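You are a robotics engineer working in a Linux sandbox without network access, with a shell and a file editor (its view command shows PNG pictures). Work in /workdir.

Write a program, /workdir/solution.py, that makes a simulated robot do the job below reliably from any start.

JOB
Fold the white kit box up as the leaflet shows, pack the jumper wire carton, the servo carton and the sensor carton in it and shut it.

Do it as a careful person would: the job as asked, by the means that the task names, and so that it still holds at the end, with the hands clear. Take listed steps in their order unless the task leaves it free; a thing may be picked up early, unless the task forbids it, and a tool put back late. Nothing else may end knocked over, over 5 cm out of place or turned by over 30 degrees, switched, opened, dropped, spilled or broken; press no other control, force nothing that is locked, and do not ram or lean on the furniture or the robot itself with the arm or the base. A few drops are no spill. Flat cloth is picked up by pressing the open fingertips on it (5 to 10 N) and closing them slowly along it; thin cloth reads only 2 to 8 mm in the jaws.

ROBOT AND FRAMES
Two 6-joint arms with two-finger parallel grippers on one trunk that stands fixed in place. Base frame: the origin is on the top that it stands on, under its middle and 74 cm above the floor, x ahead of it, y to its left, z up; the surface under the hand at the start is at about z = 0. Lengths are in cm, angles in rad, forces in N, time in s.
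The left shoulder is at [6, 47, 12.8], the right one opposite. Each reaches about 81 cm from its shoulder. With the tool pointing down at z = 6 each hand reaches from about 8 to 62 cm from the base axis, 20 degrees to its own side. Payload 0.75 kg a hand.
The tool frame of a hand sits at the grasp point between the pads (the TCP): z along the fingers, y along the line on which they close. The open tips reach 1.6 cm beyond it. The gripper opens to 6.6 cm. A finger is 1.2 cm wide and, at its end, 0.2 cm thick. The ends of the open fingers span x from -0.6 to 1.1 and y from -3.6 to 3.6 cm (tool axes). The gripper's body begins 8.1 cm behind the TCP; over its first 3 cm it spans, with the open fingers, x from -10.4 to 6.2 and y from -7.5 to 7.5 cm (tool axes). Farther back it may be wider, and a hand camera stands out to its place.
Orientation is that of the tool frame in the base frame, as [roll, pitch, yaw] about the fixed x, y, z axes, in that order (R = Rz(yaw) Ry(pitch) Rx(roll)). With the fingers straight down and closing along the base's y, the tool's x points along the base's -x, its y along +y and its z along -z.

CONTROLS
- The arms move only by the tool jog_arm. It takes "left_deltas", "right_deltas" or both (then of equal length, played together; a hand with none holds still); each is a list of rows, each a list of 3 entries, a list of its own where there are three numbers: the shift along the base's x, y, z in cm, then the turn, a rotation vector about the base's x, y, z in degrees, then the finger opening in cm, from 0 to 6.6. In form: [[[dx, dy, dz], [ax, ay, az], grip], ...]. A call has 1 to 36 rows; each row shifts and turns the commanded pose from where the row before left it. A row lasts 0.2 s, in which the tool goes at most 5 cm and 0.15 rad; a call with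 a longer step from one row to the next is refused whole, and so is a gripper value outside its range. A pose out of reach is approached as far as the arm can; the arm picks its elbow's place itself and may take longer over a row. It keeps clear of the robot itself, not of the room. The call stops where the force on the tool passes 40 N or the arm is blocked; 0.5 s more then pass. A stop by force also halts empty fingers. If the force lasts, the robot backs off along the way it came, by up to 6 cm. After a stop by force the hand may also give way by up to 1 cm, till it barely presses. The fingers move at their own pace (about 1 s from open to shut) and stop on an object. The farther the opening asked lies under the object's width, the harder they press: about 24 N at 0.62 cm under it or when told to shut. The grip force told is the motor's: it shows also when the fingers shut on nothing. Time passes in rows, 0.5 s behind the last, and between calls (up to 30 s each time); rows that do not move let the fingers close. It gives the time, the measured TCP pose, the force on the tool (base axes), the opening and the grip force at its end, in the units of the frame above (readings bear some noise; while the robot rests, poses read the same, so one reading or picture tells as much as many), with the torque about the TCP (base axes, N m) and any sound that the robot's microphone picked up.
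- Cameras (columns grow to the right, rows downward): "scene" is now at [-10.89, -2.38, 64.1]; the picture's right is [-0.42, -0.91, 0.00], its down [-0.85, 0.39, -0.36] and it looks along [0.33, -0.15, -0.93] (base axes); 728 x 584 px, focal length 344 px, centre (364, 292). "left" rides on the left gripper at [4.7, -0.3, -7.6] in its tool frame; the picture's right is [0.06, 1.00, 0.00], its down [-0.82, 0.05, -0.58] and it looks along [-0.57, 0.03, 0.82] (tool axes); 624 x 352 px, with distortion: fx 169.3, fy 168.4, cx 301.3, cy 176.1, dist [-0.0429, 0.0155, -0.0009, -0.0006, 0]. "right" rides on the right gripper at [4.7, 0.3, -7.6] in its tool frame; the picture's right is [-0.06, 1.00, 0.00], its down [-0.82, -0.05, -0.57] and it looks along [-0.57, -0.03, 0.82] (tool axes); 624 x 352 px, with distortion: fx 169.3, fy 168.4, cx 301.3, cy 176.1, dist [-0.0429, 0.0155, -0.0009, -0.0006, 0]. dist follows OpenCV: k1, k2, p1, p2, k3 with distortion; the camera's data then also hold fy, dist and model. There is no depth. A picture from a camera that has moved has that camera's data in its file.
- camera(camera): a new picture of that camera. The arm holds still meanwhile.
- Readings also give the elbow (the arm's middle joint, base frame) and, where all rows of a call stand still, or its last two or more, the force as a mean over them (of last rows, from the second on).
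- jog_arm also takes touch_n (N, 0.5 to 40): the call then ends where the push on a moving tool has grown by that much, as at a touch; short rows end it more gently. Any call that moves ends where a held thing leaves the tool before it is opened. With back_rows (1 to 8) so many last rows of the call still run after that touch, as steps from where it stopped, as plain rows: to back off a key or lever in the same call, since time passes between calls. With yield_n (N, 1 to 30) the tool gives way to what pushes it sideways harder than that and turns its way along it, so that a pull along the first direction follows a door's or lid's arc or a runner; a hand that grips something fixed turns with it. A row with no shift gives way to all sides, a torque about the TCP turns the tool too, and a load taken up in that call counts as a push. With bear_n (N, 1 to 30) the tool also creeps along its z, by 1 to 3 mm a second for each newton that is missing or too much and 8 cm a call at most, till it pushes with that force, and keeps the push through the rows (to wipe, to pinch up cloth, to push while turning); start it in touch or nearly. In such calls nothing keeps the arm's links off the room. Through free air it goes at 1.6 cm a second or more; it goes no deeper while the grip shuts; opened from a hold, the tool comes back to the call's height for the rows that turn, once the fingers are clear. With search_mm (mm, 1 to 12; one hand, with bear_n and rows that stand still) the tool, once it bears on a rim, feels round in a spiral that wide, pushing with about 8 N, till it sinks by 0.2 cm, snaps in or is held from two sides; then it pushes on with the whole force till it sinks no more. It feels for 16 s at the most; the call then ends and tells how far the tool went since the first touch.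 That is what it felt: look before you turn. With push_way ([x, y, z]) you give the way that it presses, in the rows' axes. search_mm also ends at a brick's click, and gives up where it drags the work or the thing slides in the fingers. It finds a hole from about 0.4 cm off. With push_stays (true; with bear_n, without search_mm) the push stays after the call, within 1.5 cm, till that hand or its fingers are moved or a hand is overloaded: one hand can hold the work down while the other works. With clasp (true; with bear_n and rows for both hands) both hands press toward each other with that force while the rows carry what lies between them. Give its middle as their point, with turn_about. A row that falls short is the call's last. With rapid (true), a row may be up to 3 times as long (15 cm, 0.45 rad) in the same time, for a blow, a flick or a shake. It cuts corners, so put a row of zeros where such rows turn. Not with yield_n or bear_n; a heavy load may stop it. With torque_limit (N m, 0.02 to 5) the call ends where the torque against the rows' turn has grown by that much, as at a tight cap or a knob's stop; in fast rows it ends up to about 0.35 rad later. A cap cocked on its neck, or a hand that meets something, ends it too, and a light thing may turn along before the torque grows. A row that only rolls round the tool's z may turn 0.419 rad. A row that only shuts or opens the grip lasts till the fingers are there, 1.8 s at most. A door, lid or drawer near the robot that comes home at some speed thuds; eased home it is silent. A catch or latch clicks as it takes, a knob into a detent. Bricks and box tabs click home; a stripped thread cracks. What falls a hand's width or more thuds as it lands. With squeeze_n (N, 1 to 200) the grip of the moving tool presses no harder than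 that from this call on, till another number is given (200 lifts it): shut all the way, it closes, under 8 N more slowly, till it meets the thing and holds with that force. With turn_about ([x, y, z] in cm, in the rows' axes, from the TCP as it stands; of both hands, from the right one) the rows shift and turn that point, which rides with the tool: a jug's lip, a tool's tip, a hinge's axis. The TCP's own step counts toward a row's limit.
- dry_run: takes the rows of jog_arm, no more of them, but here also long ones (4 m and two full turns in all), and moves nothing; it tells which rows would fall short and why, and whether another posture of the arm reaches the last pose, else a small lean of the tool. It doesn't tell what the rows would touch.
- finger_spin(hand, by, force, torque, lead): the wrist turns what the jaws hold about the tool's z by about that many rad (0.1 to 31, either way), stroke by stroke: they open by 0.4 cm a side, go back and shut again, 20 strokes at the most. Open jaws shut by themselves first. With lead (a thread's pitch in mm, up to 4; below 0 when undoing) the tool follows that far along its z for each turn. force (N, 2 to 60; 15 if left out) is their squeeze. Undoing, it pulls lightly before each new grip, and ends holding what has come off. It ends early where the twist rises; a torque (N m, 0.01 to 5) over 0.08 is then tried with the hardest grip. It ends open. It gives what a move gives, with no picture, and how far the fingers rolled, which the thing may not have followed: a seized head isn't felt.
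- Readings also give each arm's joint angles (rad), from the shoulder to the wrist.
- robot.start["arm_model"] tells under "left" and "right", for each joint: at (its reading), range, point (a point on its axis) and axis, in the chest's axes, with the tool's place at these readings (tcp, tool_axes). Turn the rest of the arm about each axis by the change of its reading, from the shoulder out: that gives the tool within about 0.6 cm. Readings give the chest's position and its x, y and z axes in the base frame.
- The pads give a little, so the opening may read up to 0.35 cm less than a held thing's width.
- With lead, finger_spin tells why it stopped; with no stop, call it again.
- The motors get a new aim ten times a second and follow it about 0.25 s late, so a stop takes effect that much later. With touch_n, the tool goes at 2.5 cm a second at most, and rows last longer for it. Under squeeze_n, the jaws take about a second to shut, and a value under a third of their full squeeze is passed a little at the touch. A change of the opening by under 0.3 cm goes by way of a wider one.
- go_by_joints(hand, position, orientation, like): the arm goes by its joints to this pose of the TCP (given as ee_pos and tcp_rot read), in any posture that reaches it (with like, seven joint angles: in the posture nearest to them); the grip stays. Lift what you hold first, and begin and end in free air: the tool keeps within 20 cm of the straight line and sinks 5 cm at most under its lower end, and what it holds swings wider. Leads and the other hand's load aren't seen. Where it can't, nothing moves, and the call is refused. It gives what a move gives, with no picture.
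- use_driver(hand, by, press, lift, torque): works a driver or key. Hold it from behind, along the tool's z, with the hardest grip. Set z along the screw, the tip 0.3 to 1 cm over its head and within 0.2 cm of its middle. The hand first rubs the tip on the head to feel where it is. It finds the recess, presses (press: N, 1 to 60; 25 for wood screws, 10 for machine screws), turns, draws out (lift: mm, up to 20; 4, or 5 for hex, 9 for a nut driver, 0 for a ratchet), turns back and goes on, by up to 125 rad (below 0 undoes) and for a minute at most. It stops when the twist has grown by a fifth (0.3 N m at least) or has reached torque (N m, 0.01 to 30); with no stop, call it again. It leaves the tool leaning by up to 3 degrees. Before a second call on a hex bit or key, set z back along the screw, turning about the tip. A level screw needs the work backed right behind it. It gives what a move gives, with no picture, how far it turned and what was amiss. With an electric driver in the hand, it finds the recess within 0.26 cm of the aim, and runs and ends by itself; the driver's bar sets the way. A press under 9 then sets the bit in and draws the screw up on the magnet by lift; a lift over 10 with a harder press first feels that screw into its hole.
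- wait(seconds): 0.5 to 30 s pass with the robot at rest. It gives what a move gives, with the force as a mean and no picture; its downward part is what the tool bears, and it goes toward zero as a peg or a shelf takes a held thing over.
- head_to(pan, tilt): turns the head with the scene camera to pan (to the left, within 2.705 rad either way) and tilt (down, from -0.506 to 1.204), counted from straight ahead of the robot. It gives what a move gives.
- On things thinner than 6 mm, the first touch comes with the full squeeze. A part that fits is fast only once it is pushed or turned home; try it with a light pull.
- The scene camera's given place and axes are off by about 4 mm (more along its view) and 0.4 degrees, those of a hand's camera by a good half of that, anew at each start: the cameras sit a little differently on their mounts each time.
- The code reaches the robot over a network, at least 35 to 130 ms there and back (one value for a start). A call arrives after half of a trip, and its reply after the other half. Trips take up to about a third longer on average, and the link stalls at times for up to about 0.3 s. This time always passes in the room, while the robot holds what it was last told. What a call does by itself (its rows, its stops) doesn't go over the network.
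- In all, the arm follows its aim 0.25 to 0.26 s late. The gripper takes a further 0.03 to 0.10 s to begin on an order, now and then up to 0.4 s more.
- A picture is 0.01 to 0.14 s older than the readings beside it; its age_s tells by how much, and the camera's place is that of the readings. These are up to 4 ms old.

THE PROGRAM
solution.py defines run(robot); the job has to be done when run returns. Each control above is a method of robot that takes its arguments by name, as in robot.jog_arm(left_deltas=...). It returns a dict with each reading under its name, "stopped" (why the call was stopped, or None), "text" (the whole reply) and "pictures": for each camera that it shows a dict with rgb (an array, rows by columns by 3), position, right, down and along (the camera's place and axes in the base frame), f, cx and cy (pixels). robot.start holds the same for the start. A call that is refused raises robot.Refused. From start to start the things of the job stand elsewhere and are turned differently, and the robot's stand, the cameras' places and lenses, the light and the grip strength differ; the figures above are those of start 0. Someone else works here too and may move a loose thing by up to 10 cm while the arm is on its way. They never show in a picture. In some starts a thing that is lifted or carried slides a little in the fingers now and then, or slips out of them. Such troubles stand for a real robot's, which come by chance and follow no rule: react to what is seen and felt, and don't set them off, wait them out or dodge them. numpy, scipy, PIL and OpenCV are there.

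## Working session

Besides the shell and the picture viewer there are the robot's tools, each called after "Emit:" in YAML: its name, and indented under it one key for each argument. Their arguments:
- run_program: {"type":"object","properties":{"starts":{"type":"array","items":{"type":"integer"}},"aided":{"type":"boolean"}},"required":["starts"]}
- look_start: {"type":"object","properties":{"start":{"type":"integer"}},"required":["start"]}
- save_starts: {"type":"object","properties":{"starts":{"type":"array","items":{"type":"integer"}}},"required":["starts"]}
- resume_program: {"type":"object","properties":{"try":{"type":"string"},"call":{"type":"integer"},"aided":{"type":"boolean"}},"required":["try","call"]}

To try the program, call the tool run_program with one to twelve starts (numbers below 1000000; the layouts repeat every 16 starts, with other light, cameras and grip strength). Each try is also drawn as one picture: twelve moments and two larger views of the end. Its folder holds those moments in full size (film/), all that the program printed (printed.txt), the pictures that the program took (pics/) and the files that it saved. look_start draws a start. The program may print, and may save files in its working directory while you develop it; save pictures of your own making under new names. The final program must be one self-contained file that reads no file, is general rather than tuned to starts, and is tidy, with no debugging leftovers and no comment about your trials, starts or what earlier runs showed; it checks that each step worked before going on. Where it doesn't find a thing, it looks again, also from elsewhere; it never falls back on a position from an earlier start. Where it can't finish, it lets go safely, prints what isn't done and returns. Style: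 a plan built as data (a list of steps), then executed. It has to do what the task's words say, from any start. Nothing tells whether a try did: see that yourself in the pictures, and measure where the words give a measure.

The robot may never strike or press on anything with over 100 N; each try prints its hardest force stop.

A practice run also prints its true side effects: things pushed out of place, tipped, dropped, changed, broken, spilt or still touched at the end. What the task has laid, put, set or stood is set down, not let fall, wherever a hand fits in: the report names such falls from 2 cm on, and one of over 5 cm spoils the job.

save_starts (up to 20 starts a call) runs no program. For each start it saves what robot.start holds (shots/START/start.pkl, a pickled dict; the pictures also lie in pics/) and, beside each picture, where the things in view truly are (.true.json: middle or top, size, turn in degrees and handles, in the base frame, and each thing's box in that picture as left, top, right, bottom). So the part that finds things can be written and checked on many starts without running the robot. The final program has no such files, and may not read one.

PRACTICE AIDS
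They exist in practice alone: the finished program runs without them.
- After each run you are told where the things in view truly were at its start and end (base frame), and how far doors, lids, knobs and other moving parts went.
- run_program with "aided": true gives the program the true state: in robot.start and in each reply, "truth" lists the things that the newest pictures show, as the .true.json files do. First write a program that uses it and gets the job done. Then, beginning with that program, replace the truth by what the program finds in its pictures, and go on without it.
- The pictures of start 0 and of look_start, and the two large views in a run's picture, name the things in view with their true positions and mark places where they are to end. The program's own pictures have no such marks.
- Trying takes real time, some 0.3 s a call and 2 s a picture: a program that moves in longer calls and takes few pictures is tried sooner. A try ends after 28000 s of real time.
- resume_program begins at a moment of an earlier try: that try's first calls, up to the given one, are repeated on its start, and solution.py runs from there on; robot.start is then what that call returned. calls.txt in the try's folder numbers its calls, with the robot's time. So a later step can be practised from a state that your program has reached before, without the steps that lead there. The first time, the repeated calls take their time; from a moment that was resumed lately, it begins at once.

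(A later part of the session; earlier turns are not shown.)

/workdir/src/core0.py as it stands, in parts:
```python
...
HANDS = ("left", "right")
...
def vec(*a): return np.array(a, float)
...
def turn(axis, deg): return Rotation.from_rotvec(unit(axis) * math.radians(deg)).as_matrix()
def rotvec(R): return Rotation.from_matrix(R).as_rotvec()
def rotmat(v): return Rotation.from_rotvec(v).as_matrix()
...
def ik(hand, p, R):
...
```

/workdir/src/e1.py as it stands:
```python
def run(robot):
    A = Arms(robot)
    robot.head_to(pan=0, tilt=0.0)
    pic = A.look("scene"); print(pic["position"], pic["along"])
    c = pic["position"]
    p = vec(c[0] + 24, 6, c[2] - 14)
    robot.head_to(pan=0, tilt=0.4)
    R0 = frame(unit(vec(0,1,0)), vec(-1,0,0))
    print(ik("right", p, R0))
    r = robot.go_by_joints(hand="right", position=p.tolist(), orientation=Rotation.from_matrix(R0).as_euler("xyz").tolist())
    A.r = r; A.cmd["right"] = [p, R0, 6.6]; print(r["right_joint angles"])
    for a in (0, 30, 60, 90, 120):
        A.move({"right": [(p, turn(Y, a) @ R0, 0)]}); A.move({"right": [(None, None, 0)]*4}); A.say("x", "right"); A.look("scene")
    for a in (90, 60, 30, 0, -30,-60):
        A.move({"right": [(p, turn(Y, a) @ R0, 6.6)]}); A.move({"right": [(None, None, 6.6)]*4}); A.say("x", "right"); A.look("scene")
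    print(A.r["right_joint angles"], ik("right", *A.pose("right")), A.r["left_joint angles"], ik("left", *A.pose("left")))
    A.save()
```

Emit:
run_program:
  starts: [6,12,11]
  aided: true

```text
start 6: the program crashed; ended at 143 s after 122 calls; force stops 0; side effects: none; picture: runs/005_start6/film.png
truly, at the start (base frame, cm): white kit box middle [25.4, 4.9, 0.2], turned -19.0 degrees; jumper wire carton middle [-0.2, -17.0, 0.9], turned -109.0 degrees; white kit box inside top [25.5, 5.1, 0.3], turned -19.0 degrees; servo carton middle [24.9, -26.6, 1.0], turned 128.0 degrees; sensor carton middle [34.3, -16.8, 1.0], turned 23.0 degrees; white kit box right side middle [36.4, 1.0, 0.2], turned to -0.0 degrees (shut 90.0, open 0.0); white kit box right back ear middle [40.1, 11.6, 0.2], turned to 0.0 degrees (shut 90.0, open 0.0); box leaflet middle [55.9, 6.4, 13.3], turned -91.0 degrees; white kit box right front ear middle [32.7, -9.6, 0.2], turned to -0.0 degrees (shut 90.0, open 0.0); white kit box back wall middle [29.1, 15.5, 0.2], turned to -0.0 degrees (shut 90.0, open 0.0); white kit box front wall middle [21.7, -5.7, 0.2], turned to 0.0 degrees (shut 90.0, open 0.0); white kit box wall top middle [20.7, -8.4, 0.2], turned to 0.0 degrees (shut 90.0, open 0.0); white kit box inner wall middle [19.8, -11.1, 0.2], turned to 0.0 degrees (shut 90.0, open 0.0); white kit box right lid wing middle [42.9, 22.4, 0.2], turned to 0.0 degrees (shut 90.0, open 0.0); white kit box left side middle [14.3, 8.8, 0.2], turned to 0.0 degrees (shut 90.0, open 0.0); white kit box lid middle [32.7, 25.6, 0.2], turned to 0.0 degrees (shut 90.0, open 0.0)
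truly, at the end (base frame, cm): white kit box middle [25.4, 4.9, 0.2], turned -19.0 degrees; jumper wire carton middle [-0.2, -17.0, 0.9], turned -109.0 degrees; white kit box inside top [25.5, 5.1, 0.3], turned -19.0 degrees; servo carton middle [24.9, -26.6, 1.0], turned 128.0 degrees; sensor carton middle [34.3, -16.8, 1.0], turned 23.0 degrees; white kit box right side middle [36.4, 1.0, 0.2], turned to -0.0 degrees (shut 90.0, open 0.0); white kit box right back ear middle [40.1, 11.6, 0.2], turned to 0.0 degrees (shut 90.0, open 0.0); white kit box back wall middle [29.1, 15.5, 0.2], turned to -0.0 degrees (shut 90.0, open 0.0); white kit box right front ear middle [32.7, -9.6, 0.2], turned to -0.0 degrees (shut 90.0, open 0.0); white kit box front wall middle [21.7, -5.7, 0.2], turned to 0.0 degrees (shut 90.0, open 0.0); box leaflet middle [55.9, 6.4, 13.3], turned -91.0 degrees; white kit box right lid wing middle [42.9, 22.4, 0.2], turned to 0.0 degrees (shut 90.0, open 0.0); white kit box wall top middle [20.7, -8.4, 0.2], turned to 0.0 degrees (shut 90.0, open 0.0); white kit box lid middle [32.7, 25.6, 0.2], turned to 0.0 degrees (shut 90.0, open 0.0); white kit box left side middle [14.3, 8.8, 0.2], turned to 0.0 degrees (shut 90.0, open 0.0); white kit box inner wall middle [19.8, -11.1, 0.2], turned to 0.0 degrees (shut 90.0, open 0.0)
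truly, parts that move: white kit box right side turns from 90 (shut) to 0 (open) degrees: -0 at the start, -0 to -0 on the way, -0 at the end; white kit box right back ear turns from 90 (shut) to 0 (open) degrees: 0 at the start, 0 to 0 on the way, 0 at the end; white kit box right front ear turns from 90 (shut) to 0 (open) degrees: -0 at the start, -0 to -0 on the way, -0 at the end; white kit box back wall turns from 90 (shut) to 0 (open) degrees: -0 at the start, -0 to -0 on the way, -0 at the end; white kit box front wall turns from 90 (shut) to 0 (open) degrees: 0 at the start, 0 to 0 on the way, 0 at the end; white kit box wall top turns from 90 (shut) to 0 (open) degrees: 0 at the start, 0 to 0 on the way, 0 at the end; white kit box inner wall turns from 90 (shut) to 0 (open) degrees: 0 at the start, 0 to 0 on the way, 0 at the end; white kit box right lid wing turns from 90 (shut) to 0 (open) degrees: 0 at the start, 0 to 0 on the way, 0 at the end
   ! 143.0 ['right hand out of reach, approached as far as the arm can: row 3 (row 3: the arm is stretched; short by 0.4 cm and 0.0 rad)']
Traceback (most recent call last):
  File "solution.py", line 125, in run
    if q is None or q[2] < 0.5 or q[4] < 0.4 or abs(q[5]) > 2.9 or abs(q[5]-q0[5]) > 2 or p[1]*s < -12: continue
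                                                                            ~~^^^
TypeError: 'NoneType' object is not subscriptable

start 12: the program ran to its end; ended at 175 s after 160 calls; force stops 4, the hardest at 40 N; side effects: none; picture: runs/005_start12/film.png
truly, at the start (base frame, cm): white kit box middle [23.5, -13.5, 0.2], turned 177.0 degrees; jumper wire carton middle [20.2, 21.8, 0.9], turned 170.0 degrees; white kit box inside top [23.5, -13.6, 0.3], turned 177.0 degrees; servo carton middle [29.6, 11.6, 1.0], turned 106.0 degrees; sensor carton middle [-0.1, 14.7, 1.0], turned 62.0 degrees; white kit box front wall middle [24.1, -2.3, 0.2], turned to -0.0 degrees (shut 90.0, open 0.0); white kit box left side middle [35.2, -14.0, 0.2], turned to 0.0 degrees (shut 90.0, open 0.0); white kit box left front ear middle [35.8, -2.8, 0.2], turned to -0.0 degrees (shut 90.0, open 0.0); white kit box wall top middle [24.2, 0.6, 0.2], turned to -0.0 degrees (shut 90.0, open 0.0); white kit box inner wall middle [24.3, 3.5, 0.2], turned to -0.0 degrees (shut 90.0, open 0.0); white kit box right side middle [11.8, -12.9, 0.2], turned to 0.0 degrees (shut 90.0, open 0.0); white kit box right front ear middle [12.4, -1.7, 0.2], turned to -0.0 degrees (shut 90.0, open 0.0); white kit box back wall middle [23.0, -24.7, 0.2], turned to -0.0 degrees (shut 90.0, open 0.0); white kit box left back ear middle [34.7, -25.2, 0.2], turned to 0.0 degrees (shut 90.0, open 0.0); white kit box right back ear middle [11.3, -24.1, 0.2], turned to 0.0 degrees (shut 90.0, open 0.0); white kit box lid middle [22.5, -35.4, 0.2], turned to 0.0 degrees (shut 90.0, open 0.0)
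truly, at the end (base frame, cm): white kit box middle [23.5, -13.5, 0.2], turned 177.0 degrees; white kit box inside top [23.5, -13.6, 0.3], turned 177.0 degrees; servo carton middle [29.6, 11.6, 1.0], turned 106.0 degrees; white kit box left front ear middle [35.8, -2.8, 0.2], turned to -0.0 degrees (shut 90.0, open 0.0); white kit box left side middle [35.2, -14.0, 0.2], turned to 0.0 degrees (shut 90.0, open 0.0); white kit box front wall middle [24.1, -2.3, 0.2], turned to -0.0 degrees (shut 90.0, open 0.0); white kit box wall top middle [24.2, 0.6, 0.2], turned to -0.0 degrees (shut 90.0, open 0.0); white kit box back wall middle [23.0, -24.7, 0.2], turned to -0.0 degrees (shut 90.0, open 0.0); white kit box inner wall middle [24.3, 3.5, 0.2], turned to -0.0 degrees (shut 90.0, open 0.0); white kit box left back ear middle [34.7, -25.2, 0.2], turned to 0.0 degrees (shut 90.0, open 0.0); white kit box right back ear middle [11.3, -24.1, 0.2], turned to 0.0 degrees (shut 90.0, open 0.0); white kit box right side middle [11.8, -12.9, 0.2], turned to 0.0 degrees (shut 90.0, open 0.0); white kit box lid middle [22.5, -35.4, 0.2], turned to 0.0 degrees (shut 90.0, open 0.0); white kit box left lid wing middle [33.2, -36.2, 0.2], turned to 0.0 degrees (shut 90.0, open 0.0); white kit box right front ear middle [12.4, -1.7, 0.2], turned to -0.0 degrees (shut 90.0, open 0.0); white kit box right lid wing middle [11.8, -35.2, 0.2], turned to 0.0 degrees (shut 90.0, open 0.0)
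truly, parts that move: white kit box front wall turns from 90 (shut) to 0 (open) degrees: -0 at the start, -0 to -0 on the way, -0 at the end; white kit box left side turns from 90 (shut) to 0 (open) degrees: 0 at the start, 0 to 0 on the way, 0 at the end; white kit box left front ear turns from 90 (shut) to 0 (open) degrees: -0 at the start, -0 to -0 on the way, -0 at the end; white kit box wall top turns from 90 (shut) to 0 (open) degrees: -0 at the start, -0 to -0 on the way, -0 at the end; white kit box inner wall turns from 90 (shut) to 0 (open) degrees: -0 at the start, -0 to -0 on the way, -0 at the end; white kit box right side turns from 90 (shut) to 0 (open) degrees: 0 at the start, 0 to 0 on the way, 0 at the end; white kit box right front ear turns from 90 (shut) to 0 (open) degrees: -0 at the start, -0 to -0 on the way, -0 at the end; white kit box back wall turns from 90 (shut) to 0 (open) degrees: -0 at the start, -0 to -0 on the way, -0 at the end
ardest at 40 N']
   ! 141.2 ['right hand out of reach, approached as far as the arm can: row 5 (row 5: the arm would meet the other arm; short by 0.6 cm and 0.035 rad)', 'stops so far: 1, the hardest at 40 N']
   ! 142.4 ['stops so far: 1, the hardest at 40 N']
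   ! 144.8 ['stops so far: 1, the hardest at 40 N']
   ! 146.0 ['stops so far: 1, the hardest at 40 N']
   ! 148.1 ['stops so far: 1, the hardest at 40 N']
   ! 149.3 ['stops so far: 1, the hardest at 40 N']
   ! 151.1 ['stops so far: 1, the hardest at 40 N']
   ! 152.3 ['stops so far: 1, the hardest at 40 N']
   ! 154.3 ['stops so far: 1, the hardest at 40 N']
   ! 155.5 ['stops so far: 1, the hardest at 40 N']
   ! 157.7 ['stops so far: 1, the hardest at 40 N']
   ! 158.9 ['stops so far: 1, the hardest at 40 N']
   ! 161.2 ['right hand out of reach, approached as far as the arm can: row 7 (row 7: the arm would meet the other arm; short by 0.6 cm and 0.052 rad)', 'stops so far: 2, the hardest at 40 N', 'stopped in row 8 (right hand): the force on the tool passed its limit at 40 N (the readings are from after the stop) (hand on the other arm); the commanded pose is now the measured one']
   ! 162.9 ['right hand out of reach, approached as far as the arm can: row 5 (row 5: the arm would meet the other arm; short by 0.4 cm and 0.017 rad)', 'stops so far: 3, the hardest at 40 N', 'stopped in row 6 (right hand): the force on the tool passed its limit at 40 N (the readings are from after the stop) (hand on the other arm); the commanded pose is now the measured one']
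   ! 168.5 ['right hand out of reach, approached as far as the arm can: row 2 (row 2: the arm would meet the other arm; short by 2.9 cm and 0.052 rad)', 'stops so far: 3, the hardest at 40 N']
   ! 169.3 ['right hand out of reach, approached as far as the arm can: row 1 (row 1: the arm would meet the other arm; short by 0.7 cm and 0.0 rad)', 'stops so far: 3, the hardest at 40 N']
   ! 170.6 ['right hand out of reach, approached as far as the arm can: row 3 (row 3: the arm would meet the other arm; short by 2.6 cm and 0.0 rad)', 'stops so far: 3, the hardest at 40 N']
   ! 172.4 ['right hand out of reach, approached as far as the arm can: row 7 (row 7: the arm would meet the other arm; short by 0.0 cm and 0.105 rad)', 'stops so far: 4, the hardest at 40 N', 'stopped in row 7 (right hand): the force on the tool passed its limit at 40 N (the readings are from after the stop) (hand on the other arm); the commanded pose is now the measured one']

start 11: the program ran to its end; ended at 191 s after 160 calls; force stops 0; side effects: none; picture: runs/005_start11/film.png
truly, at the start (base frame, cm): white kit box middle [21.5, -9.0, 0.2], turned 169.0 degrees; jumper wire carton middle [17.0, 19.0, 0.9], turned 63.0 degrees; white kit box inside top [21.5, -9.2, 0.3], turned 169.0 degrees; servo carton middle [33.4, 22.4, 1.0], turned -151.0 degrees; sensor carton middle [0.1, 13.8, 1.0], turned 147.0 degrees; white kit box left side middle [33.0, -11.2, 0.2], turned to 0.0 degrees (shut 90.0, open 0.0); white kit box left front ear middle [35.1, -0.2, 0.2], turned to -0.0 degrees (shut 90.0, open 0.0); white kit box left back ear middle [30.9, -22.2, 0.2], turned to 0.0 degrees (shut 90.0, open 0.0); white kit box front wall middle [23.6, 2.0, 0.2], turned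 to -0.0 degrees (shut 90.0, open 0.0); white kit box wall top middle [24.2, 4.8, 0.2], turned to -0.0 degrees (shut 90.0, open 0.0); white kit box back wall middle [19.4, -20.0, 0.2], turned to -0.0 degrees (shut 90.0, open 0.0); white kit box inner wall middle [24.7, 7.6, 0.2], turned to -0.0 degrees (shut 90.0, open 0.0); white kit box right side middle [10.0, -6.8, 0.2], turned to 0.0 degrees (shut 90.0, open 0.0); white kit box left lid wing middle [27.8, -32.9, 0.2], turned to 0.0 degrees (shut 90.0, open 0.0); white kit box right front ear middle [12.2, 4.3, 0.2], turned to -0.0 degrees (shut 90.0, open 0.0); white kit box lid middle [17.4, -30.5, 0.2], turned to 0.0 degrees (shut 90.0, open 0.0)
truly, at the end (base frame, cm): white kit box middle [21.5, -9.0, 0.2], turned 169.0 degrees; white kit box inside top [21.5, -9.2, 0.3], turned 169.0 degrees; servo carton middle [33.4, 22.4, 1.0], turned -151.0 degrees; white kit box left lid wing middle [27.8, -32.9, 0.2], turned to 0.0 degrees (shut 90.0, open 0.0); white kit box lid middle [17.3, -30.5, 0.2], turned to 0.0 degrees (shut 90.0, open 0.0); white kit box lid flap middle [15.4, -40.6, 0.2], turned to -0.0 degrees (shut 90.0, open 0.0); white kit box left back ear middle [30.9, -22.2, 0.2], turned to 0.0 degrees (shut 90.0, open 0.0); white kit box back wall middle [19.4, -20.0, 0.2], turned to -0.0 degrees (shut 90.0, open 0.0); white kit box right lid wing middle [6.8, -28.8, 0.2], turned to 0.0 degrees (shut 90.0, open 0.0); white kit box right back ear middle [7.9, -17.7, 0.2], turned to 0.0 degrees (shut 90.0, open 0.0); white kit box left side middle [33.0, -11.2, 0.2], turned to 0.0 degrees (shut 90.0, open 0.0); white kit box inner wall middle [24.7, 7.7, 0.2], turned to -0.0 degrees (shut 90.0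, open 0.0); white kit box wall top middle [24.2, 4.9, 0.2], turned to -0.0 degrees (shut 90.0, open 0.0); white kit box right side middle [10.0, -6.8, 0.2], turned to 0.0 degrees (shut 90.0, open 0.0); white kit box right front ear middle [12.1, 4.3, 0.2], turned to 0.0 degrees (shut 90.0, open 0.0); white kit box front wall middle [23.6, 2.0, 0.2], turned to 0.0 degrees (shut 90.0, open 0.0)
truly, parts that move: white kit box left side turns from 90 (shut) to 0 (open) degrees: 0 at the start, 0 to 0 on the way, 0 at the end; white kit box left front ear turns from 90 (shut) to 0 (open) degrees: -0 at the start, -0 to -0 on the way, 0 at the end; white kit box left back ear turns from 90 (shut) to 0 (open) degrees: 0 at the start, 0 to 0 on the way, 0 at the end; white kit box front wall turns from 90 (shut) to 0 (open) degrees: -0 at the start, -0 to -0 on the way, 0 at the end; white kit box wall top turns from 90 (shut) to 0 (open) degrees: -0 at the start, -0 to -0 on the way, -0 at the end; white kit box back wall turns from 90 (shut) to 0 (open) degrees: -0 at the start, -0 to -0 on the way, -0 at the end; white kit box inner wall turns from 90 (shut) to 0 (open) degrees: -0 at the start, -0 to -0 on the way, -0 at the end; white kit box right side turns from 90 (shut) to 0 (open) degrees: 0 at the start, 0 to 0 on the way, 0 at the end
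```

```bash
cd /workdir; cat > t.py <<'E'
import sys; sys.path.insert(0,'src')
from core0 import *
np.set_printoptions(precision=2,suppress=True,linewidth=200)
for run in ['005_start11','005_start12']:
  rec=pickle.load(open(f'runs/{run}/rec.pkl','rb'))
  for h in HANDS:
    if run.endswith('12') and h=='right': continue
    rows=[];prev=None
    for e in rec:
        if e['h']!=h: continue
        qc=ik(h,*e['cmd'][:2]); r=e['r']; qm=ik(h,np.array(r[h+'_ee_pos']),Rotation.from_euler('xyz',r[h+'_tcp_rot']).as_matrix())
        if prev is not None and e['tag']!='wait': rows.append((np.degrees(qc-prev),np.degrees(qm-qc),qm,e['tag']))
        prev=qc
    D=np.array([r[0] for r in rows]);E=np.array([r[1] for r in rows]);Q=np.array([r[2] for r in rows]); big=np.array([r[3]=='big' for r in rows])
    print(run,h)
    for j in range(6):
        for nm,m in (('big',big&(abs(D[:,j])>5)),('small',~big&(abs(D[:,j])>1.5))):
            if m.sum()<4: continue
            M=np.c_[np.ones(m.sum()),-np.sign(D[m,j])]
            c=np.linalg.lstsq(M,E[m,j],rcond=None)[0]; print('   j',j+1,nm,m.sum(),'bias,delta',c,'rms',np.round(np.std(E[m,j]-M@c),2), 'all std',np.round(E[:,j].std(),2))
    if h=='left' and run.endswith('11'):
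        for r in rows[:16]: print(r[3],r[0],r[1])
E
python3 t.py; python3 -c "
import pickle,cv2,numpy as np
L=pickle.load(open('runs/005_start11/log.pkl','rb'))
ims=[L[k]['pic']['rgb'] for k in (1,3,7,12,34,40)]
cv2.imwrite('pics/a.png',np.vstack([np.hstack(ims[i:i+2]) for i in (0,2,4)])[...,::-1])"
```

```text
005_start11 left
   j 1 big 11 bias,delta [0.14 0.13] rms 0.17 all std 0.25
   j 1 small 9 bias,delta [0.14 0.29] rms 0.12 all std 0.25
   j 2 big 17 bias,delta [0.35 1.42] rms 0.3 all std 1.28
   j 2 small 14 bias,delta [0.61 0.98] rms 0.46 all std 1.28
   j 3 big 19 bias,delta [1.33 1.07] rms 0.7 all std 1.04
   j 3 small 18 bias,delta [1.07 0.27] rms 0.63 all std 1.04
   j 4 big 16 bias,delta [-0.36  0.38] rms 0.68 all std 0.68
   j 5 big 20 bias,delta [-0.46  0.64] rms 0.56 all std 0.8
   j 5 small 18 bias,delta [-0.31  0.09] rms 0.61 all std 0.8
   j 6 big 18 bias,delta [ 0.28 -0.04] rms 0.51 all std 0.56
   j 6 small 9 bias,delta [0.45 0.35] rms 0.62 all std 0.56
small [ 2.11 -0.46  0.74  0.16 -0.79  1.93] [-0.08 -0.47  0.88 -0.47 -0.27 -0.11]
big [  3.39 -20.82  35.49 -20.45 -53.93 -19.5 ] [-0.09  1.47  0.03  0.83  0.5  -0.3 ]
small [-0.54 -2.44  4.21  0.44 -1.8  -0.78] [ 0.08  1.44  0.08  0.49  0.25 -0.45]
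big [  5.71  28.51 -49.98   1.05  28.16  14.42] [-0.25 -0.7   1.98  0.08 -1.24 -0.53]
small [ 0.57 -2.93  2.4  -0.33  0.57  0.68] [-0.12  2.01  0.74 -0.04 -1.05  0.04]
big [  2.56 -26.81  41.73  -9.23 -13.09  43.87] [ 0.18  1.59 -0.15 -0.92  0.48  0.74]
small [-2.03  1.63  0.5   0.88 -2.49 -2.21] [ 0.58 -0.12  0.09 -1.46  0.42  1.55]
big [-21.75  17.97 -24.39  38.3   19.27 -76.01] [ 0.18 -1.11  2.18  0.09 -1.4   0.1 ]
small [ 1.4   0.61 -3.39 -1.21  1.96  2.91] [-0.3  -0.96  2.06  0.62 -1.2  -0.66]
big [  2.19   7.1  -17.72 -13.46  34.27 -15.01] [-0.36 -0.99  1.94  0.66 -1.09 -0.11]
small [ 1.57 -1.61  4.25  0.22 -2.89  1.01] [-0.33  0.6   0.77  0.27 -0.38 -0.5 ]
big [ 26.32  -3.95  11.8  -28.23 -23.56  57.32] [-0.04 -0.71  1.8   0.16 -0.79 -0.08]
small [ 2.19 -0.04  0.01 -0.29  0.64  2.21] [ 0.   -0.68  1.75 -0.1  -1.12  0.12]
big [-25.24  20.13 -34.82  18.69  24.3  -51.62] [ 0.02 -1.22  2.86  0.14 -1.57  0.11]
small [ 1.42 -3.18  6.52  0.06 -3.37  1.34] [-0.2   1.9   0.83  0.21 -0.36 -0.27]
big [  3.54  -3.67   8.72  24.3  -19.57   3.94] [-0.23  1.89  0.87 -0.18 -0.33 -0.06]
005_start11 right
   j 1 big 18 bias,delta [-0.24  0.27] rms 0.57 all std 0.58
   j 1 small 11 bias,delta [-0.28  0.17] rms 0.64 all std 0.58
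   j 2 big 16 bias,delta [-0.18  0.46] rms 0.78 all std 1.13
   j 2 small 12 bias,delta [-0.2   1.11] rms 0.76 all std 1.13
   j 3 big 19 bias,delta [-0.19  0.54] rms 0.92 all std 1.12
   j 3 small 16 bias,delta [-0.13  0.75] rms 0.96 all std 1.12
   j 4 big 17 bias,delta [0.15 0.53] rms 1.11 all std 1.14
   j 5 big 14 bias,delta [1.19 0.42] rms 1.44 all std 1.51
   j 5 small 11 bias,delta [ 0.88 -0.29] rms 1.37 all std 1.51
   j 6 big 20 bias,delta [0.   0.46] rms 1.15 all std 1.18
   j 6 small 10 bias,delta [-0.18  0.17] rms 1.17 all std 1.18Traceback (most recent call last):
  File "/workdir/t.py", line 12, in <module>
    if prev is not None and e['tag']!='wait': rows.append((np.degrees(qc-prev),np.degrees(qm-qc),qm,e['tag']))
                                                                      ~~^~~~~
TypeError: unsupported operand type(s) for -: 'NoneType' and 'float'
```

View /workdir/pics/a.png

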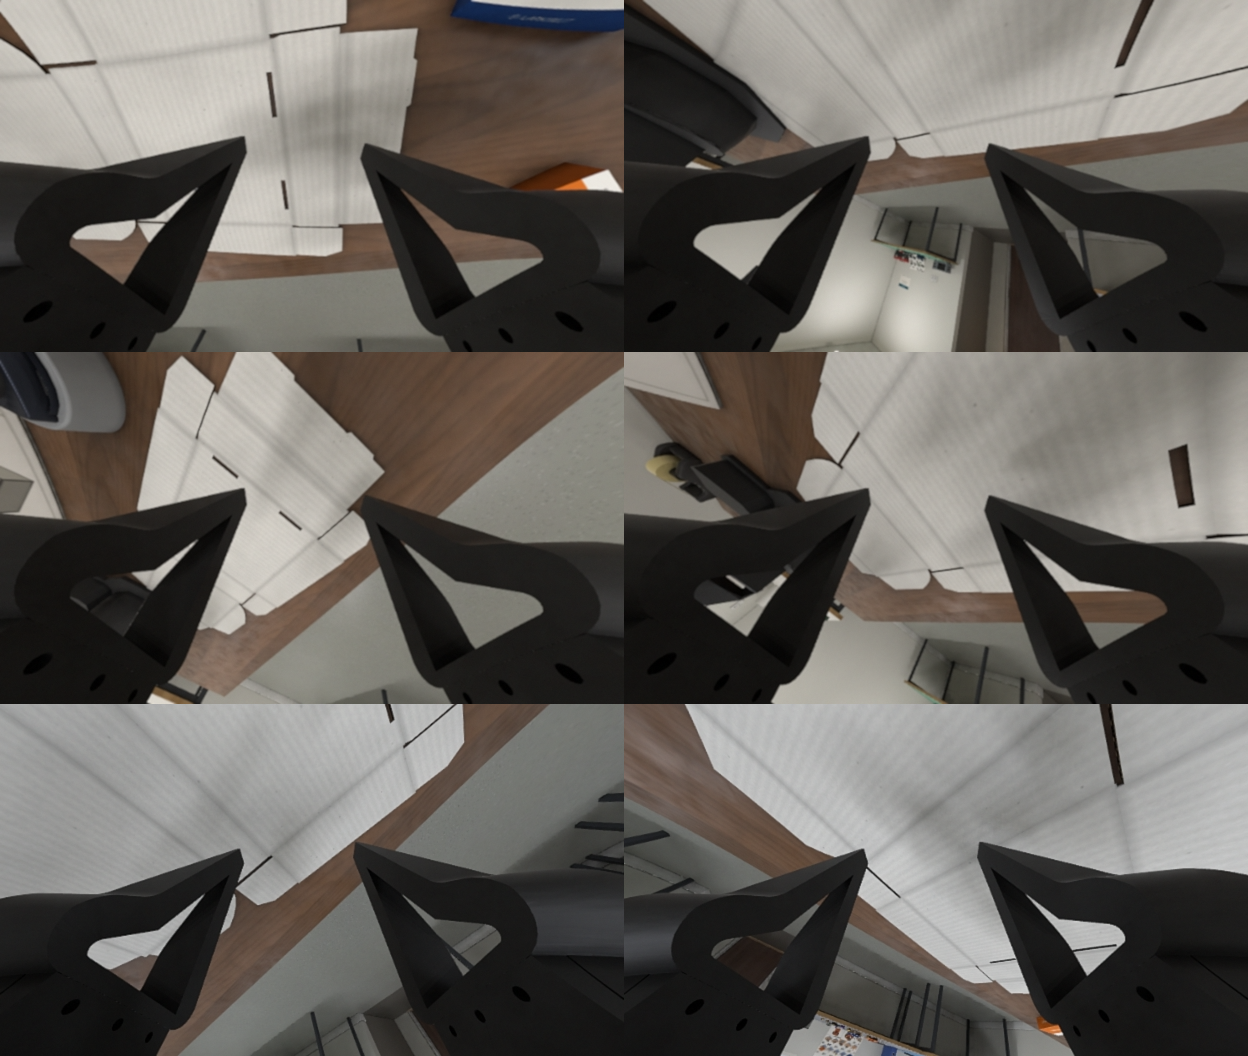

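```bash
cd /workdir; cat runs/005_start11/printed.txt | cut -c1-200 | head -5; cat > t.py <<'E'
import sys; sys.path.insert(0,'src')
from core0 import *
np.set_printoptions(precision=1,suppress=True,linewidth=200)
rec=pickle.load(open(f'runs/005_start11/rec.pkl','rb'))
h='right';prev=None
for e in [e for e in rec if e['h']==h][:26]:
    qc=ik(h,*e['cmd'][:2]); r=e['r']; R=Rotation.from_euler('xyz',r[h+'_tcp_rot']).as_matrix()
    qm=np.delete(r[h+'_joint angles'],2)
    if prev is not None: print(e['tag'][:3],np.degrees(qc-prev),np.degrees(qm-qc),np.array(r[h+'_ee_pos'])-e['cmd'][0],np.degrees(rotvec(R@e['cmd'][1].T)),r[h+'_ft_force'])
    prev=qc
E
python3 t.py
```

```text
sma [-2.5 -0.8  0.3 -0.3  0.8 -2.3] [ 0.7 -0.6  0.3 -0.8 -0.   1.2] [-0.3 -0.1  0.2] [-0.4 -0.8 -0.1] [-1.6, -0.7, -2.4]
big [ 16.4 -33.5  35.6 -35.7  -5.7  18.3] [ 0.  -0.3 -0.8  0.2  0.8 -0.6] [-0.   0.1  0.5] [ 0.1 -0.1  0.2] [3.9, 8.4, -1.3]
sma [ 3.7 -0.4  2.4 -0.  -0.4  4.3] [ 0.3 -0.9 -0.7  0.1  1.4 -0.6] [-0.1 -0.   0.7] [-0.  -0.3  0.3] [3.2, 9.7, -2.4]
big [-14.6  23.1 -18.   35.9 -30.2 -25.7] [ 0.8 -1.6  0.9 -2.1  0.6  2. ] [-0.4 -0.6  0.5] [-0.5 -0.9  0.1] [-5.1, -7.9, 1.4]
sma [-0.7 -2.6 -0.7 -0.3  3.3 -0.1] [ 0.8  0.2  0.6 -1.5  0.3  2. ] [-0.4 -0.4 -0.6] [-1.4 -0.  -0.2] [-0.6, 0.7, -8.3]
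big [-12.2   4.7  -9.2  -4.6  14.5  18.2] [ 1.  -1.4  0.8 -1.3  0.   1. ] [-0.5 -0.3  0.5] [-0.2 -1.1  0.4] [-6.9, -7.5, -2.5]
sma [-2.2  1.8  0.1  0.7 -1.7 -2.7] [ 0.9 -1.6  0.7 -1.5  0.4  1.7] [-0.4 -0.3  0.6] [-0.3 -1.1 -0.1] [-4.4, -4.1, 1.6]
big [ 24.1  19.2 -30.4 -21.2   4.1  47.2] [ 0.5 -0.4  0.3 -1.3  0.9  1. ] [-0.2 -0.4  0.2] [-0.8 -0.8 -0.4] [-1.7, -13.1, -1.4]
sma [ 1.5 -2.4  2.2 -0.5  0.7  1.6] [ 0.3  2.  -0.7 -1.3  1.   1. ] [ 0.1 -0.  -1.3] [-2.2 -0.5 -0.5] [5.0, 14.9, -1.5]
big [ -7.   16.4 -28.3   2.2  27.  -56.3] [ 0.4 -1.1  1.9 -0.5 -1.2  0.8] [-0.4 -0.1  0.1] [ 0.3 -0.7  0. ] [-7.1, -18.1, -5.5]
sma [-0.   4.9 -7.9  0.1  2.9 -0.8] [ 0.5 -1.3  2.4 -0.6 -1.4  0.7] [-0.4 -0.2  0.1] [ 0.3 -0.7  0. ] [-8.5, -19.7, -4.1]
big [  4.3 -22.7  47.3 -14.2 -24.  -31.5] [-0.3  0.8  0.5  0.7 -0.4 -0.2] [-0.1 -0.3 -0.9] [-0.6  0.9 -0.3] [4.2, 13.5, -3.0]
sma [-1.8 -0.  -2.2  0.6  1.2 -2.8] [ 0.   0.6  1.5  0.4 -1.  -0.6] [-0.4 -0.4 -1.2] [-1.1  1.   0.7] [-1.0, -0.2, -7.3]
wai [0. 0. 0. 0. 0. 0.] [-0.1  0.5  1.2  0.5 -0.9 -0.6] [-0.3 -0.3 -1. ] [-0.9  0.8  0.7] [0.6, 3.5, -5.7]
big [ -48.6  -15.9   31.8   66.5   -4.2 -105.9] [-0.3 -1.1 -0.2  0.2  1.2  0.2] [-0.1 -0.   0.9] [ 0.8 -0.  -0.1] [1.4, 1.5, 4.1]
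sma [-3.1 -0.7  1.5 -0.6  0.9 -2.7] [-0.6 -0.1 -0.4  0.7  1.6 -0. ] [-0.1 -0.   0.5] [ 1.   1.  -0.4] [5.5, 2.8, -0.2]
big [ 51.6  -2.   -2.6 -54.6   0.1  97.5] [-0.7 -2.   1.1  1.1 -0.2 -1.3] [-0.1 -0.5  0.6] [ 1.2  0.6 -0. ] [-1.6, -9.1, -0.6]
sma [-0.4  2.1 -4.1  0.3  1.8 -1. ] [-0.2 -1.9  0.8  0.7  0.1 -0.9] [-0.3 -0.4  0.6] [1.  0.3 0.2] [-3.7, -9.6, -0.8]
big [-24.1   1.4 -14.3  29.3  21.4 -18.7] [-0.  -1.5  0.8  0.2  0.2  0.3] [-0.3 -0.3  0.6] [ 0.5 -0.4 -0.4] [-8.7, -6.1, -3.1]
sma [ 2.  -0.8  3.1  0.6 -2.6  1.3] [-0.7 -0.7  0.   0.4  0.7 -0.5] [ 0.1 -0.3  0.5] [ 0.6  0.2 -0.3] [5.8, 4.6, 3.5]
big [ 21.9  -1.6  11.9 -21.4 -16.9   7.3] [-1.1 -0.4 -0.1  1.5  0.7 -1.5] [-0.  -0.3  0.3] [ 0.2  1.4 -0.4] [4.1, 10.0, -1.5]
sma [-0.5 -1.6 -1.9  0.1  3.5 -1. ] [-0.3 -0.3  0.9  1.   0.1 -0.6] [-0.3 -0.5 -0.2] [-0.4  1.  -0.3] [-0.5, 0.3, -7.8]
big [  3.8  -7.4  11.2 -17.6 -20.5  34.2] [-0.5 -0.4 -0.2  1.6  0.7 -2. ] [-0.1 -0.3  0.2] [-0.4  0.9  0.1] [4.1, 10.5, -0.8]
sma [-1.9  3.1 -2.6  0.1 -1.1 -1.7] [ 0.  -1.9  0.8  0.8  0.5 -0.9] [-0.3 -0.5  0.6] [0.5 0.2 0.1] [-4.0, -8.4, 0.7]
big [-21.4  -8.    8.8  30.8  -2.5 -70.4] [-0.9 -0.1 -0.6  2.1  1.3 -2.2] [-0.   0.   0.3] [0.5 1.2 0.2] [6.3, 9.2, -3.2]
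```

```bash
cd /workdir
cat > src/vis0.py <<'E'
HALF = 0.15
def mirrored(poly): return [(-x, y) for x, y in poly[::-1]]
def whole(half): return half + mirrored(half)
def panels():
    P = {"floor": (None, (0, 0), (1, 0), whole([(9.15, -8.65), (9.15, 8.65)])),
         "front": ("floor", (0, -8.65), (-1, 0), whole([(9.15, -13.76), (9.15, -8.65)])),
         "top": ("front", (0, -13.76), (-1, 0), whole([(8.85, -14.45), (8.85, -13.76)])),
         "inner": ("top", (0, -14.45), (-1, 0), whole([(3.35, -19.25), (3.35, -19.5), (6.7, -19.5), (6.7, -19.25), (8.55, -19.25), (8.85, -14.45)])),
         "back": ("floor", (0, 8.65), (1, 0), whole([(9.15, 8.65), (9.15, 13.74)])),
         "lid": ("back", (0, 13.74), (1, 0), whole([(8.7, 13.74), (8.7, 30.04)])),
         "flap": ("lid", (0, 30.04), (1, 0), whole([(8.2, 30.04), (7.0, 34.26)]))}
    for s, n in ((1, "+"), (-1, "-")):
        m = (lambda q: q) if s > 0 else mirrored
        P["side" + n] = ("floor", (9.15 * s, 0), (0, -s), m([(9.15, -8.31), (14.26, -8.31), (14.26, 8.31), (9.15, 8.31)]))
        P["fear" + n] = ("side" + n, (0, -8.31), (-1, 0), m([(9.4, -14.2), (13.1, -14.2), (14.05, -12.5), (14.05, -8.31), (9.4, -8.31)]))
        P["bear" + n] = ("side" + n, (0, 8.31), (1, 0), m([(9.4, 8.31), (14.05, 8.31), (14.05, 12.3), (13.1, 14.05), (9.4, 14.05)]))
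        P["wing" + n] = ("lid", (8.7 * s, 0), (0, -s), m([(8.7, 14.4), (9.9, 15.0), (10.9, 15.9), (11.8, 17.3), (12.7, 19.1), (12.7, 27.8), (8.7, 29.4)]))
    return P
PANELS = panels()
NAMES = list(PANELS)
SLOTS = [[(3.2, -8.29), (6.87, -8.29), (6.87, -7.86), (3.2, -7.86)]]; SLOTS.append(mirrored(SLOTS[0]))
def frames(st):
    out = {"floor": (turn(Z, st["yaw"]), vec(st["x"], st["y"], HALF))}
    for n in NAMES[1:]:
        par, at, ax, _ = PANELS[n]; R0, t0 = out[par]
        R = turn(vec(*ax, 0), st.get(n, 0.0)); c = vec(*at, 0)
        out[n] = (R0 @ R, t0 + R0 @ (c - R @ c))
    return out
def rim(step=0.4):
    rows = []
    for i, n in enumerate(NAMES):
        for poly, sg in [(PANELS[n][3], 1)] + ([(q, -1) for q in SLOTS] if n == "floor" else []):
            for k, (a, b) in enumerate(zip(poly, poly[1:] + poly[:1])):
                a, b = vec(*a), vec(*b); L = np.linalg.norm(b - a)
                if L < 0.6: continue
                t = (b - a) / L; m = max(1, int(L / step))
                for u in (np.arange(m) + .5) / m:
                    rows.append([i, *(a + u * (b - a)), sg * t[1], -sg * t[0], k if sg > 0 else 20 + k])
    return np.array(rows)
RIM = rim()

class View:
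    def __init__(s, pic):
        img = pic["rgb"]; s.f, s.c = float(pic["f"]), vec(pic["cx"] - .5, pic["cy"] - .5)
        if "dist" in pic:
            K = np.array([[s.f, 0, s.c[0]], [0, pic["fy"], s.c[1]], [0, 0, 1]]); N = K.copy(); N[1, 1] = s.f
            m = cv2.initUndistortRectifyMap(K, np.array(pic["dist"], float), None, N, img.shape[1::-1], cv2.CV_32FC1)
            img = cv2.remap(img, *m, cv2.INTER_LINEAR, borderMode=cv2.BORDER_REPLICATE)
        s.rgb = img; s.p = np.array(pic["position"], float)
        s.R = Rotation.from_matrix(np.column_stack([pic["right"], pic["down"], pic["along"]])).as_matrix()
        s.img = cv2.GaussianBlur(img.astype(np.float32), (0, 0), 0.7)
    def local(s, P): return (P - s.p) @ s.R
    def px(s, P):
        Q = s.local(P); return s.c + s.f * Q[..., :2] / np.maximum(Q[..., 2:], 0.3)
    def moved(s, d, about):
        import copy
        v = copy.copy(s); R = rotmat(d[3:]); v.R = R @ s.R; v.p = about + R @ (s.p - about) + d[:3]; return v
    def fill(s, mask, P, val=1, k=2):
        Q = s.local(P); out = []
        for a, b in zip(Q, np.roll(Q, -1, 0)):
            if a[2] > 1: out.append(a)
            if (a[2] > 1) != (b[2] > 1): out.append(a + (b - a) * (1 - a[2]) / (b[2] - a[2]))
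        if len(out) > 2:
            Q = np.array(out); uv = (s.c + .5 + s.f * Q[:, :2] / Q[:, 2:]) * k - .5
            cv2.fillPoly(mask, [np.round(uv * 8).astype(np.int32)], val, shift=3)
    def sample(s, uv, img=None):
        return cv2.remap(s.img if img is None else img, uv[..., 0].astype(np.float32), uv[..., 1].astype(np.float32), cv2.INTER_LINEAR, borderMode=cv2.BORDER_REPLICATE)

def cover(v, F, k=2):
    h, w = v.rgb.shape[:2]; mask = np.zeros((h * k, w * k), np.uint8)
    for n in NAMES:
        R, t = F[n]; q = np.array(PANELS[n][3])
        for z in (-HALF, 0, HALF):
            m = np.zeros_like(mask) if n == "floor" else mask
            v.fill(m, np.c_[q, np.full(len(q), z)] @ R.T + t, 1, k)
            if n == "floor":
                for sl in SLOTS: v.fill(m, np.c_[np.array(sl), np.full(4, z)] @ R.T + t, 0, k)
                mask |= m
    return mask
def stack(F): return np.array([F[n][0] for n in NAMES]), np.array([F[n][1] for n in NAMES])
def outline(v, st):
    F = frames(st); Rs, ts = stack(F); i = RIM[:, 0].astype(int)
    loc = np.c_[RIM[:, 1:3], np.zeros(len(i))]; nl = np.c_[RIM[:, 3:5], np.zeros(len(i))]
    eye = np.einsum("nji,nj->ni", Rs[i], v.p - ts[i]) - loc
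    loc[:, 2] = HALF * np.sign(eye[:, 2]) * -np.sign((eye * nl).sum(1))
    W = lambda q: np.einsum("nij,nj->ni", Rs[i], q) + ts[i]
    uv = v.px(W(loc)); t = v.px(W(loc + 0.05 * np.cross(Z, nl))) - uv
    n = np.c_[t[:, 1], -t[:, 0]]; n /= np.linalg.norm(n, axis=1, keepdims=True) + 1e-9
    n *= np.sign(((uv - v.px(W(loc * [1, 1, 0] - 0.1 * nl))) * n).sum(1))[:, None]
    h, w = v.rgb.shape[:2]
    ok = (v.local(W(loc))[:, 2] > 2) & (uv > 3).all(1) & (uv < [w - 4, h - 4]).all(1)
    mask = cover(v, F); q = np.clip(((uv + 1.5 * n + .5) * 2).astype(int), 0, [2 * w - 1, 2 * h - 1])
    ok &= mask[q[:, 1], q[:, 0]] == 0
    return np.flatnonzero(ok), loc[ok], uv[ok], n[ok]
def edges(v, uv, n, reach):
    s = np.arange(-reach - 3, reach + 3.1, 0.5)
    prof = v.sample(uv[:, None] + s[None, :, None] * n[:, None])
    ins, out = prof[:, :-12], prof[:, 12:]; b = prof[..., 2]
    g = b[:, 5:-7] - b[:, 7:-5]
    near = prof[:, 10:-2]
    table = (near[..., 0] > 1.15 * near[..., 2] + 2) & (near[..., 0] > 28)
    sc = g * table * (ins[..., 2] > 0.68 * ins[..., 0]) * (ins[..., 2] > 1.35 * near[..., 2])
    k = np.argmax(np.minimum(sc, 25) * (1 - 0.5 * np.abs(s[6:-6]) / reach) + 0.2 * sc, 1); r = np.arange(len(k))
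    k = np.clip(k, 1, g.shape[1] - 2)
    for _ in range(2): k = np.clip(k + (g[r, k + 1] > g[r, k]) - (g[r, k - 1] > g[r, k]).astype(int), 1, g.shape[1] - 2)
    a, m, c = g[r, k - 1], g[r, k], g[r, k + 1]
    off = s[6:-6][k] + 0.25 * np.clip((a - c) / np.minimum(a - 2 * m + c, -1e-3), -1, 1)
    return off, sc.max(1) > 6
def fit(v0, st0, free, cam=None, about=None, reaches=(24, 16, 10, 6, 4, 3)):
    keys = list(free); sig = np.r_[[free[k] for k in keys], cam if cam is not None else []]
    x = np.zeros(len(sig))
    def unpack(x):
        st = dict(st0)
        for k, d in zip(keys, x): st[k] = st0.get(k, 0.0) + d
        return (v0 if cam is None else v0.moved(x[len(keys):], about)), st
    for reach in reaches:
        v, st = unpack(x); idx, loc, uv, n = outline(v, st)
        if len(idx) < 5: return None
        off, ok = edges(v, uv, n, reach); i = RIM[idx, 0].astype(int); goal = uv + off[:, None] * n
        def res(x):
            v, st = unpack(x); Rs, ts = stack(frames(st))
            return ((v.px(np.einsum("nij,nj->ni", Rs[i], loc) + ts[i]) - goal) * n).sum(1)
        for it in range(4):
            r = res(x); J = np.column_stack([(res(x + 1e-3 * sig * e) - r) / 1e-3 for e in np.eye(len(x))])
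            c = max(0.6, reach / (2 + 1.5 * it)); w = ok / (1 + (r / c) ** 2) ** 2 / (3 * c) ** 2
            H = J.T @ (w[:, None] * J) + np.eye(len(x))
            x = x - sig * np.linalg.solve(H, J.T @ (w * r) + x / sig)
    v, st = unpack(x); r = res(x)
    return dict(view=v, st=st, x=x, sd=sig * np.sqrt(np.diag(np.linalg.inv(H))), r=r, ok=ok, idx=idx, uv=uv, n=n, good=ok & (np.abs(r) < 1.2))
def draw(f):
    im = f["view"].rgb.copy()
    for p, g in zip(f["uv"], f["good"]): cv2.circle(im, tuple(int(round(a)) for a in p), 1, (0, 255, 0) if g else (255, 0, 0), -1)
    return im
E
cat > dev.py <<'E'
import pickle,sys,glob
exec(open('/workdir/src/core0.py').read()); exec(open('/workdir/src/vis0.py').read())
np.set_printoptions(precision=2,suppress=True,linewidth=200)
TN={'front wall':'front','wall top':'top','inner wall':'inner','back wall':'back','lid':'lid','lid flap':'flap','right side':'side+','left side':'side-','right front ear':'fear+','left front ear':'fear-','right back ear':'bear+','left back ear':'bear-','right lid wing':'wing+','left lid wing':'wing-'}
def true_state(truth,st=None):
    T={t['name'].replace('white kit box ',''):t for t in truth}; st=dict(st or {})
    if 'white kit box' in T:
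        b=T['white kit box']; st.update(x=b['centre'][0],y=b['centre'][1],yaw=b['yaw'])
        ax=[(np.array(T[k]['centre'])-b['centre'],y) for k,y in (('inner wall',-17),('front wall',-11.2),('back wall',11.2),('lid',22)) if k in T and abs(T[k]['now'])<1 and abs(T.get('back wall',{'now':0})['now'])<1 and abs(T.get('front wall',{'now':0})['now'])<1]
        if len(ax)>1:
            d=sum(a*y for a,y in ax); st['yaw']=np.degrees(np.arctan2(d[1],d[0]))-90
    for k,n in TN.items():
        if k in T: st[n]=T[k]['now']
    return st
def sheet(ims,cols,name='pics/a.png',scale=1):
    h=max(i.shape[0] for i in ims); w=max(i.shape[1] for i in ims); rows=-(-len(ims)//cols)
    S=np.zeros((h*rows,w*cols,3),np.uint8)
    for k,i in enumerate(ims): S[k//cols*h:k//cols*h+i.shape[0],k%cols*w:k%cols*w+i.shape[1]]=i
    cv2.imwrite('/workdir/'+name,cv2.resize(S,None,fx=scale,fy=scale,interpolation=cv2.INTER_AREA if scale<1 else cv2.INTER_CUBIC)[...,::-1])
def load(run): return pickle.load(open(glob.glob(f'/workdir/runs/{run}*')[0]+'/log.pkl','rb'))
E
cat > t.py <<'E'
from dev import *
L=load('005_start11'); st=true_state(L[0]['truth']); print(st['x'],st['y'],st['yaw'])
ims=[]
for k,e in enumerate(L[1:]):
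    h=e['cam']; R=Rotation.from_euler('xyz',e['r'][h+'_tcp_rot']).as_matrix(); tip=np.array(e['r'][h+'_ee_pos'])+1.65*R[:,2]
    t=time.time(); f=fit(View(e['pic']),st,{},cam=[.6]*3+[.06]*3,about=tip)
    if k%2==0 and f: print(k,h[0],f['x'][:3],np.degrees(f['x'][3:]),'tool',np.degrees(R.T@f['x'][3:]),f['sd'][:3].max().round(2),f['good'].sum(),f['ok'].sum(),len(f['ok']),round(time.time()-t,2))
    if k in (0,2,6,11,33,39): ims.append(draw(f))
sheet(ims,2,scale=.8)
E
python3 t.py
```

```text
21.5 -9.0 -190.83500399345857
0 l [-0.09 -0.6  -0.43] [ 0.01 -0.72 -0.52] tool [-0.35 -0.6   0.55] 0.05 181 234 335 0.07
2 l [-0.01 -0.49 -0.08] [-0.53 -0.56 -1.26] tool [ 0.64 -0.45  1.26] 0.12 132 141 221 0.06
4 l [-0.03 -0.62 -0.31] [-0.53 -1.08 -1.03] tool [ 0.76 -0.68  1.21] 0.09 204 220 307 0.07
6 l [-0.29 -0.56 -0.42] [-0.2  -0.69 -0.41] tool [-0.58 -0.38  0.45] 0.08 268 282 411 0.07
8 l [-0.05 -0.53 -0.32] [-0.67 -0.39 -0.77] tool [ 0.42 -0.8   0.6 ] 0.04 234 243 405 0.07
10 l [-0.23 -0.54 -0.2 ] [-0.18 -0.69 -0.18] tool [-0.41 -0.42  0.44] 0.15 154 197 272 0.07
12 l [-0.18 -0.2   0.02] [-0.18 -0.87 -0.17] tool [-0.12 -0.67  0.6 ] 0.39 86 87 202 0.07
14 l [-0.05 -0.17 -0.47] [-0.67 -1.1  -1.08] tool [ 0.83 -0.75  1.25] 0.08 149 175 242 0.06
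16 l [ 0.14 -0.26 -0.32] [-0.55 -0.6  -0.72] tool [ 0.86 -0.    0.67] 0.12 91 93 97 0.06
18 l [-0.15 -0.19 -0.68] [-0.06 -0.1  -0.57] tool [-0.11 -0.09  0.56] 0.06 137 158 220 0.07
20 l [ 0.   -0.19 -0.57] [-0.54 -0.33 -0.03] tool [0.44 0.32 0.32] 0.15 169 169 259 0.07
22 l [ 0.01 -0.25 -0.43] [-0.4  -1.24 -0.3 ] tool [ 0.64 -1.13  0.29] 0.15 141 160 188 0.06
24 l [-0.03 -0.58 -0.42] [-0.2  -1.66 -0.76] tool [ 0.54 -1.32  1.16] 0.09 179 191 222 0.07
26 l [-0.09 -0.78 -0.2 ] [-0.25 -0.53 -0.59] tool [ 0.01 -0.46  0.69] 0.06 226 291 424 0.07
28 l [-0.2  -0.6  -0.01] [-0.13 -0.69 -0.16] tool [-0.32 -0.48  0.42] 0.09 176 223 333 0.06
30 r [-0.02  0.23 -0.42] [ 0.4  -0.1   3.69] tool [-1.86 -0.01 -3.21] 0.21 130 142 190 0.06
32 r [-0.07  0.23 -0.01] [ 0.76 -2.01  2.73] tool [-1.24 -0.53 -3.2 ] 0.16 116 142 237 0.07
34 r [-0.14  0.46 -0.2 ] [-0.18 -2.07  2.77] tool [-1.57  0.02 -3.08] 0.13 205 215 274 0.07
36 r [-0.21  0.49 -0.33] [ 0.1  -2.02  2.9 ] tool [-1.4  -1.8  -2.71] 0.19 125 135 164 0.06
38 r [-0.26 -0.05 -0.19] [-0.08 -2.69  1.88] tool [ 1.52 -0.29 -2.9 ] 0.14 187 202 269 0.06
40 r [-0.36  0.35 -0.38] [ 0.57 -0.33  2.91] tool [-0.42 -1.27 -2.67] 0.19 134 141 251 0.06
42 r [-0.29  0.12 -0.36] [ 1.19 -0.16  3.  ] tool [-0.52 -1.35 -2.89] 0.07 174 186 320 0.06
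44 r [-0.34  0.26 -0.27] [ 0.5  -0.91  3.48] tool [-1.3  -1.21 -3.17] 0.21 123 138 234 0.06
46 r [-0.28  0.25 -0.19] [ 0.79 -1.28  2.85] tool [ 0.46 -0.99 -3.03] 0.19 141 152 196 0.06
48 r [ 0.19 -0.12 -0.42] [ 0.74 -2.08  2.05] tool [ 0.37  0.56 -2.94] 0.18 195 196 234 0.06
50 r [-0.17  0.22 -0.25] [ 0.23 -0.94  3.23] tool [ 0.69  0.18 -3.3 ] 0.3 117 117 180 0.06
52 r [ 0.   -0.04 -0.28] [ 1.34 -1.18  2.72] tool [ 0.66  0.15 -3.18] 0.21 128 140 207 0.07
54 r [ 0.09 -0.21 -0.31] [ 0.17 -2.34  2.27] tool [ 0.19  1.14 -3.05] 0.12 232 254 408 0.07
56 r [-0.07  0.23 -0.66] [ 1.79 -0.03  2.65] tool [ 0.34 -0.35 -3.16] 0.16 183 184 193 0.06
```

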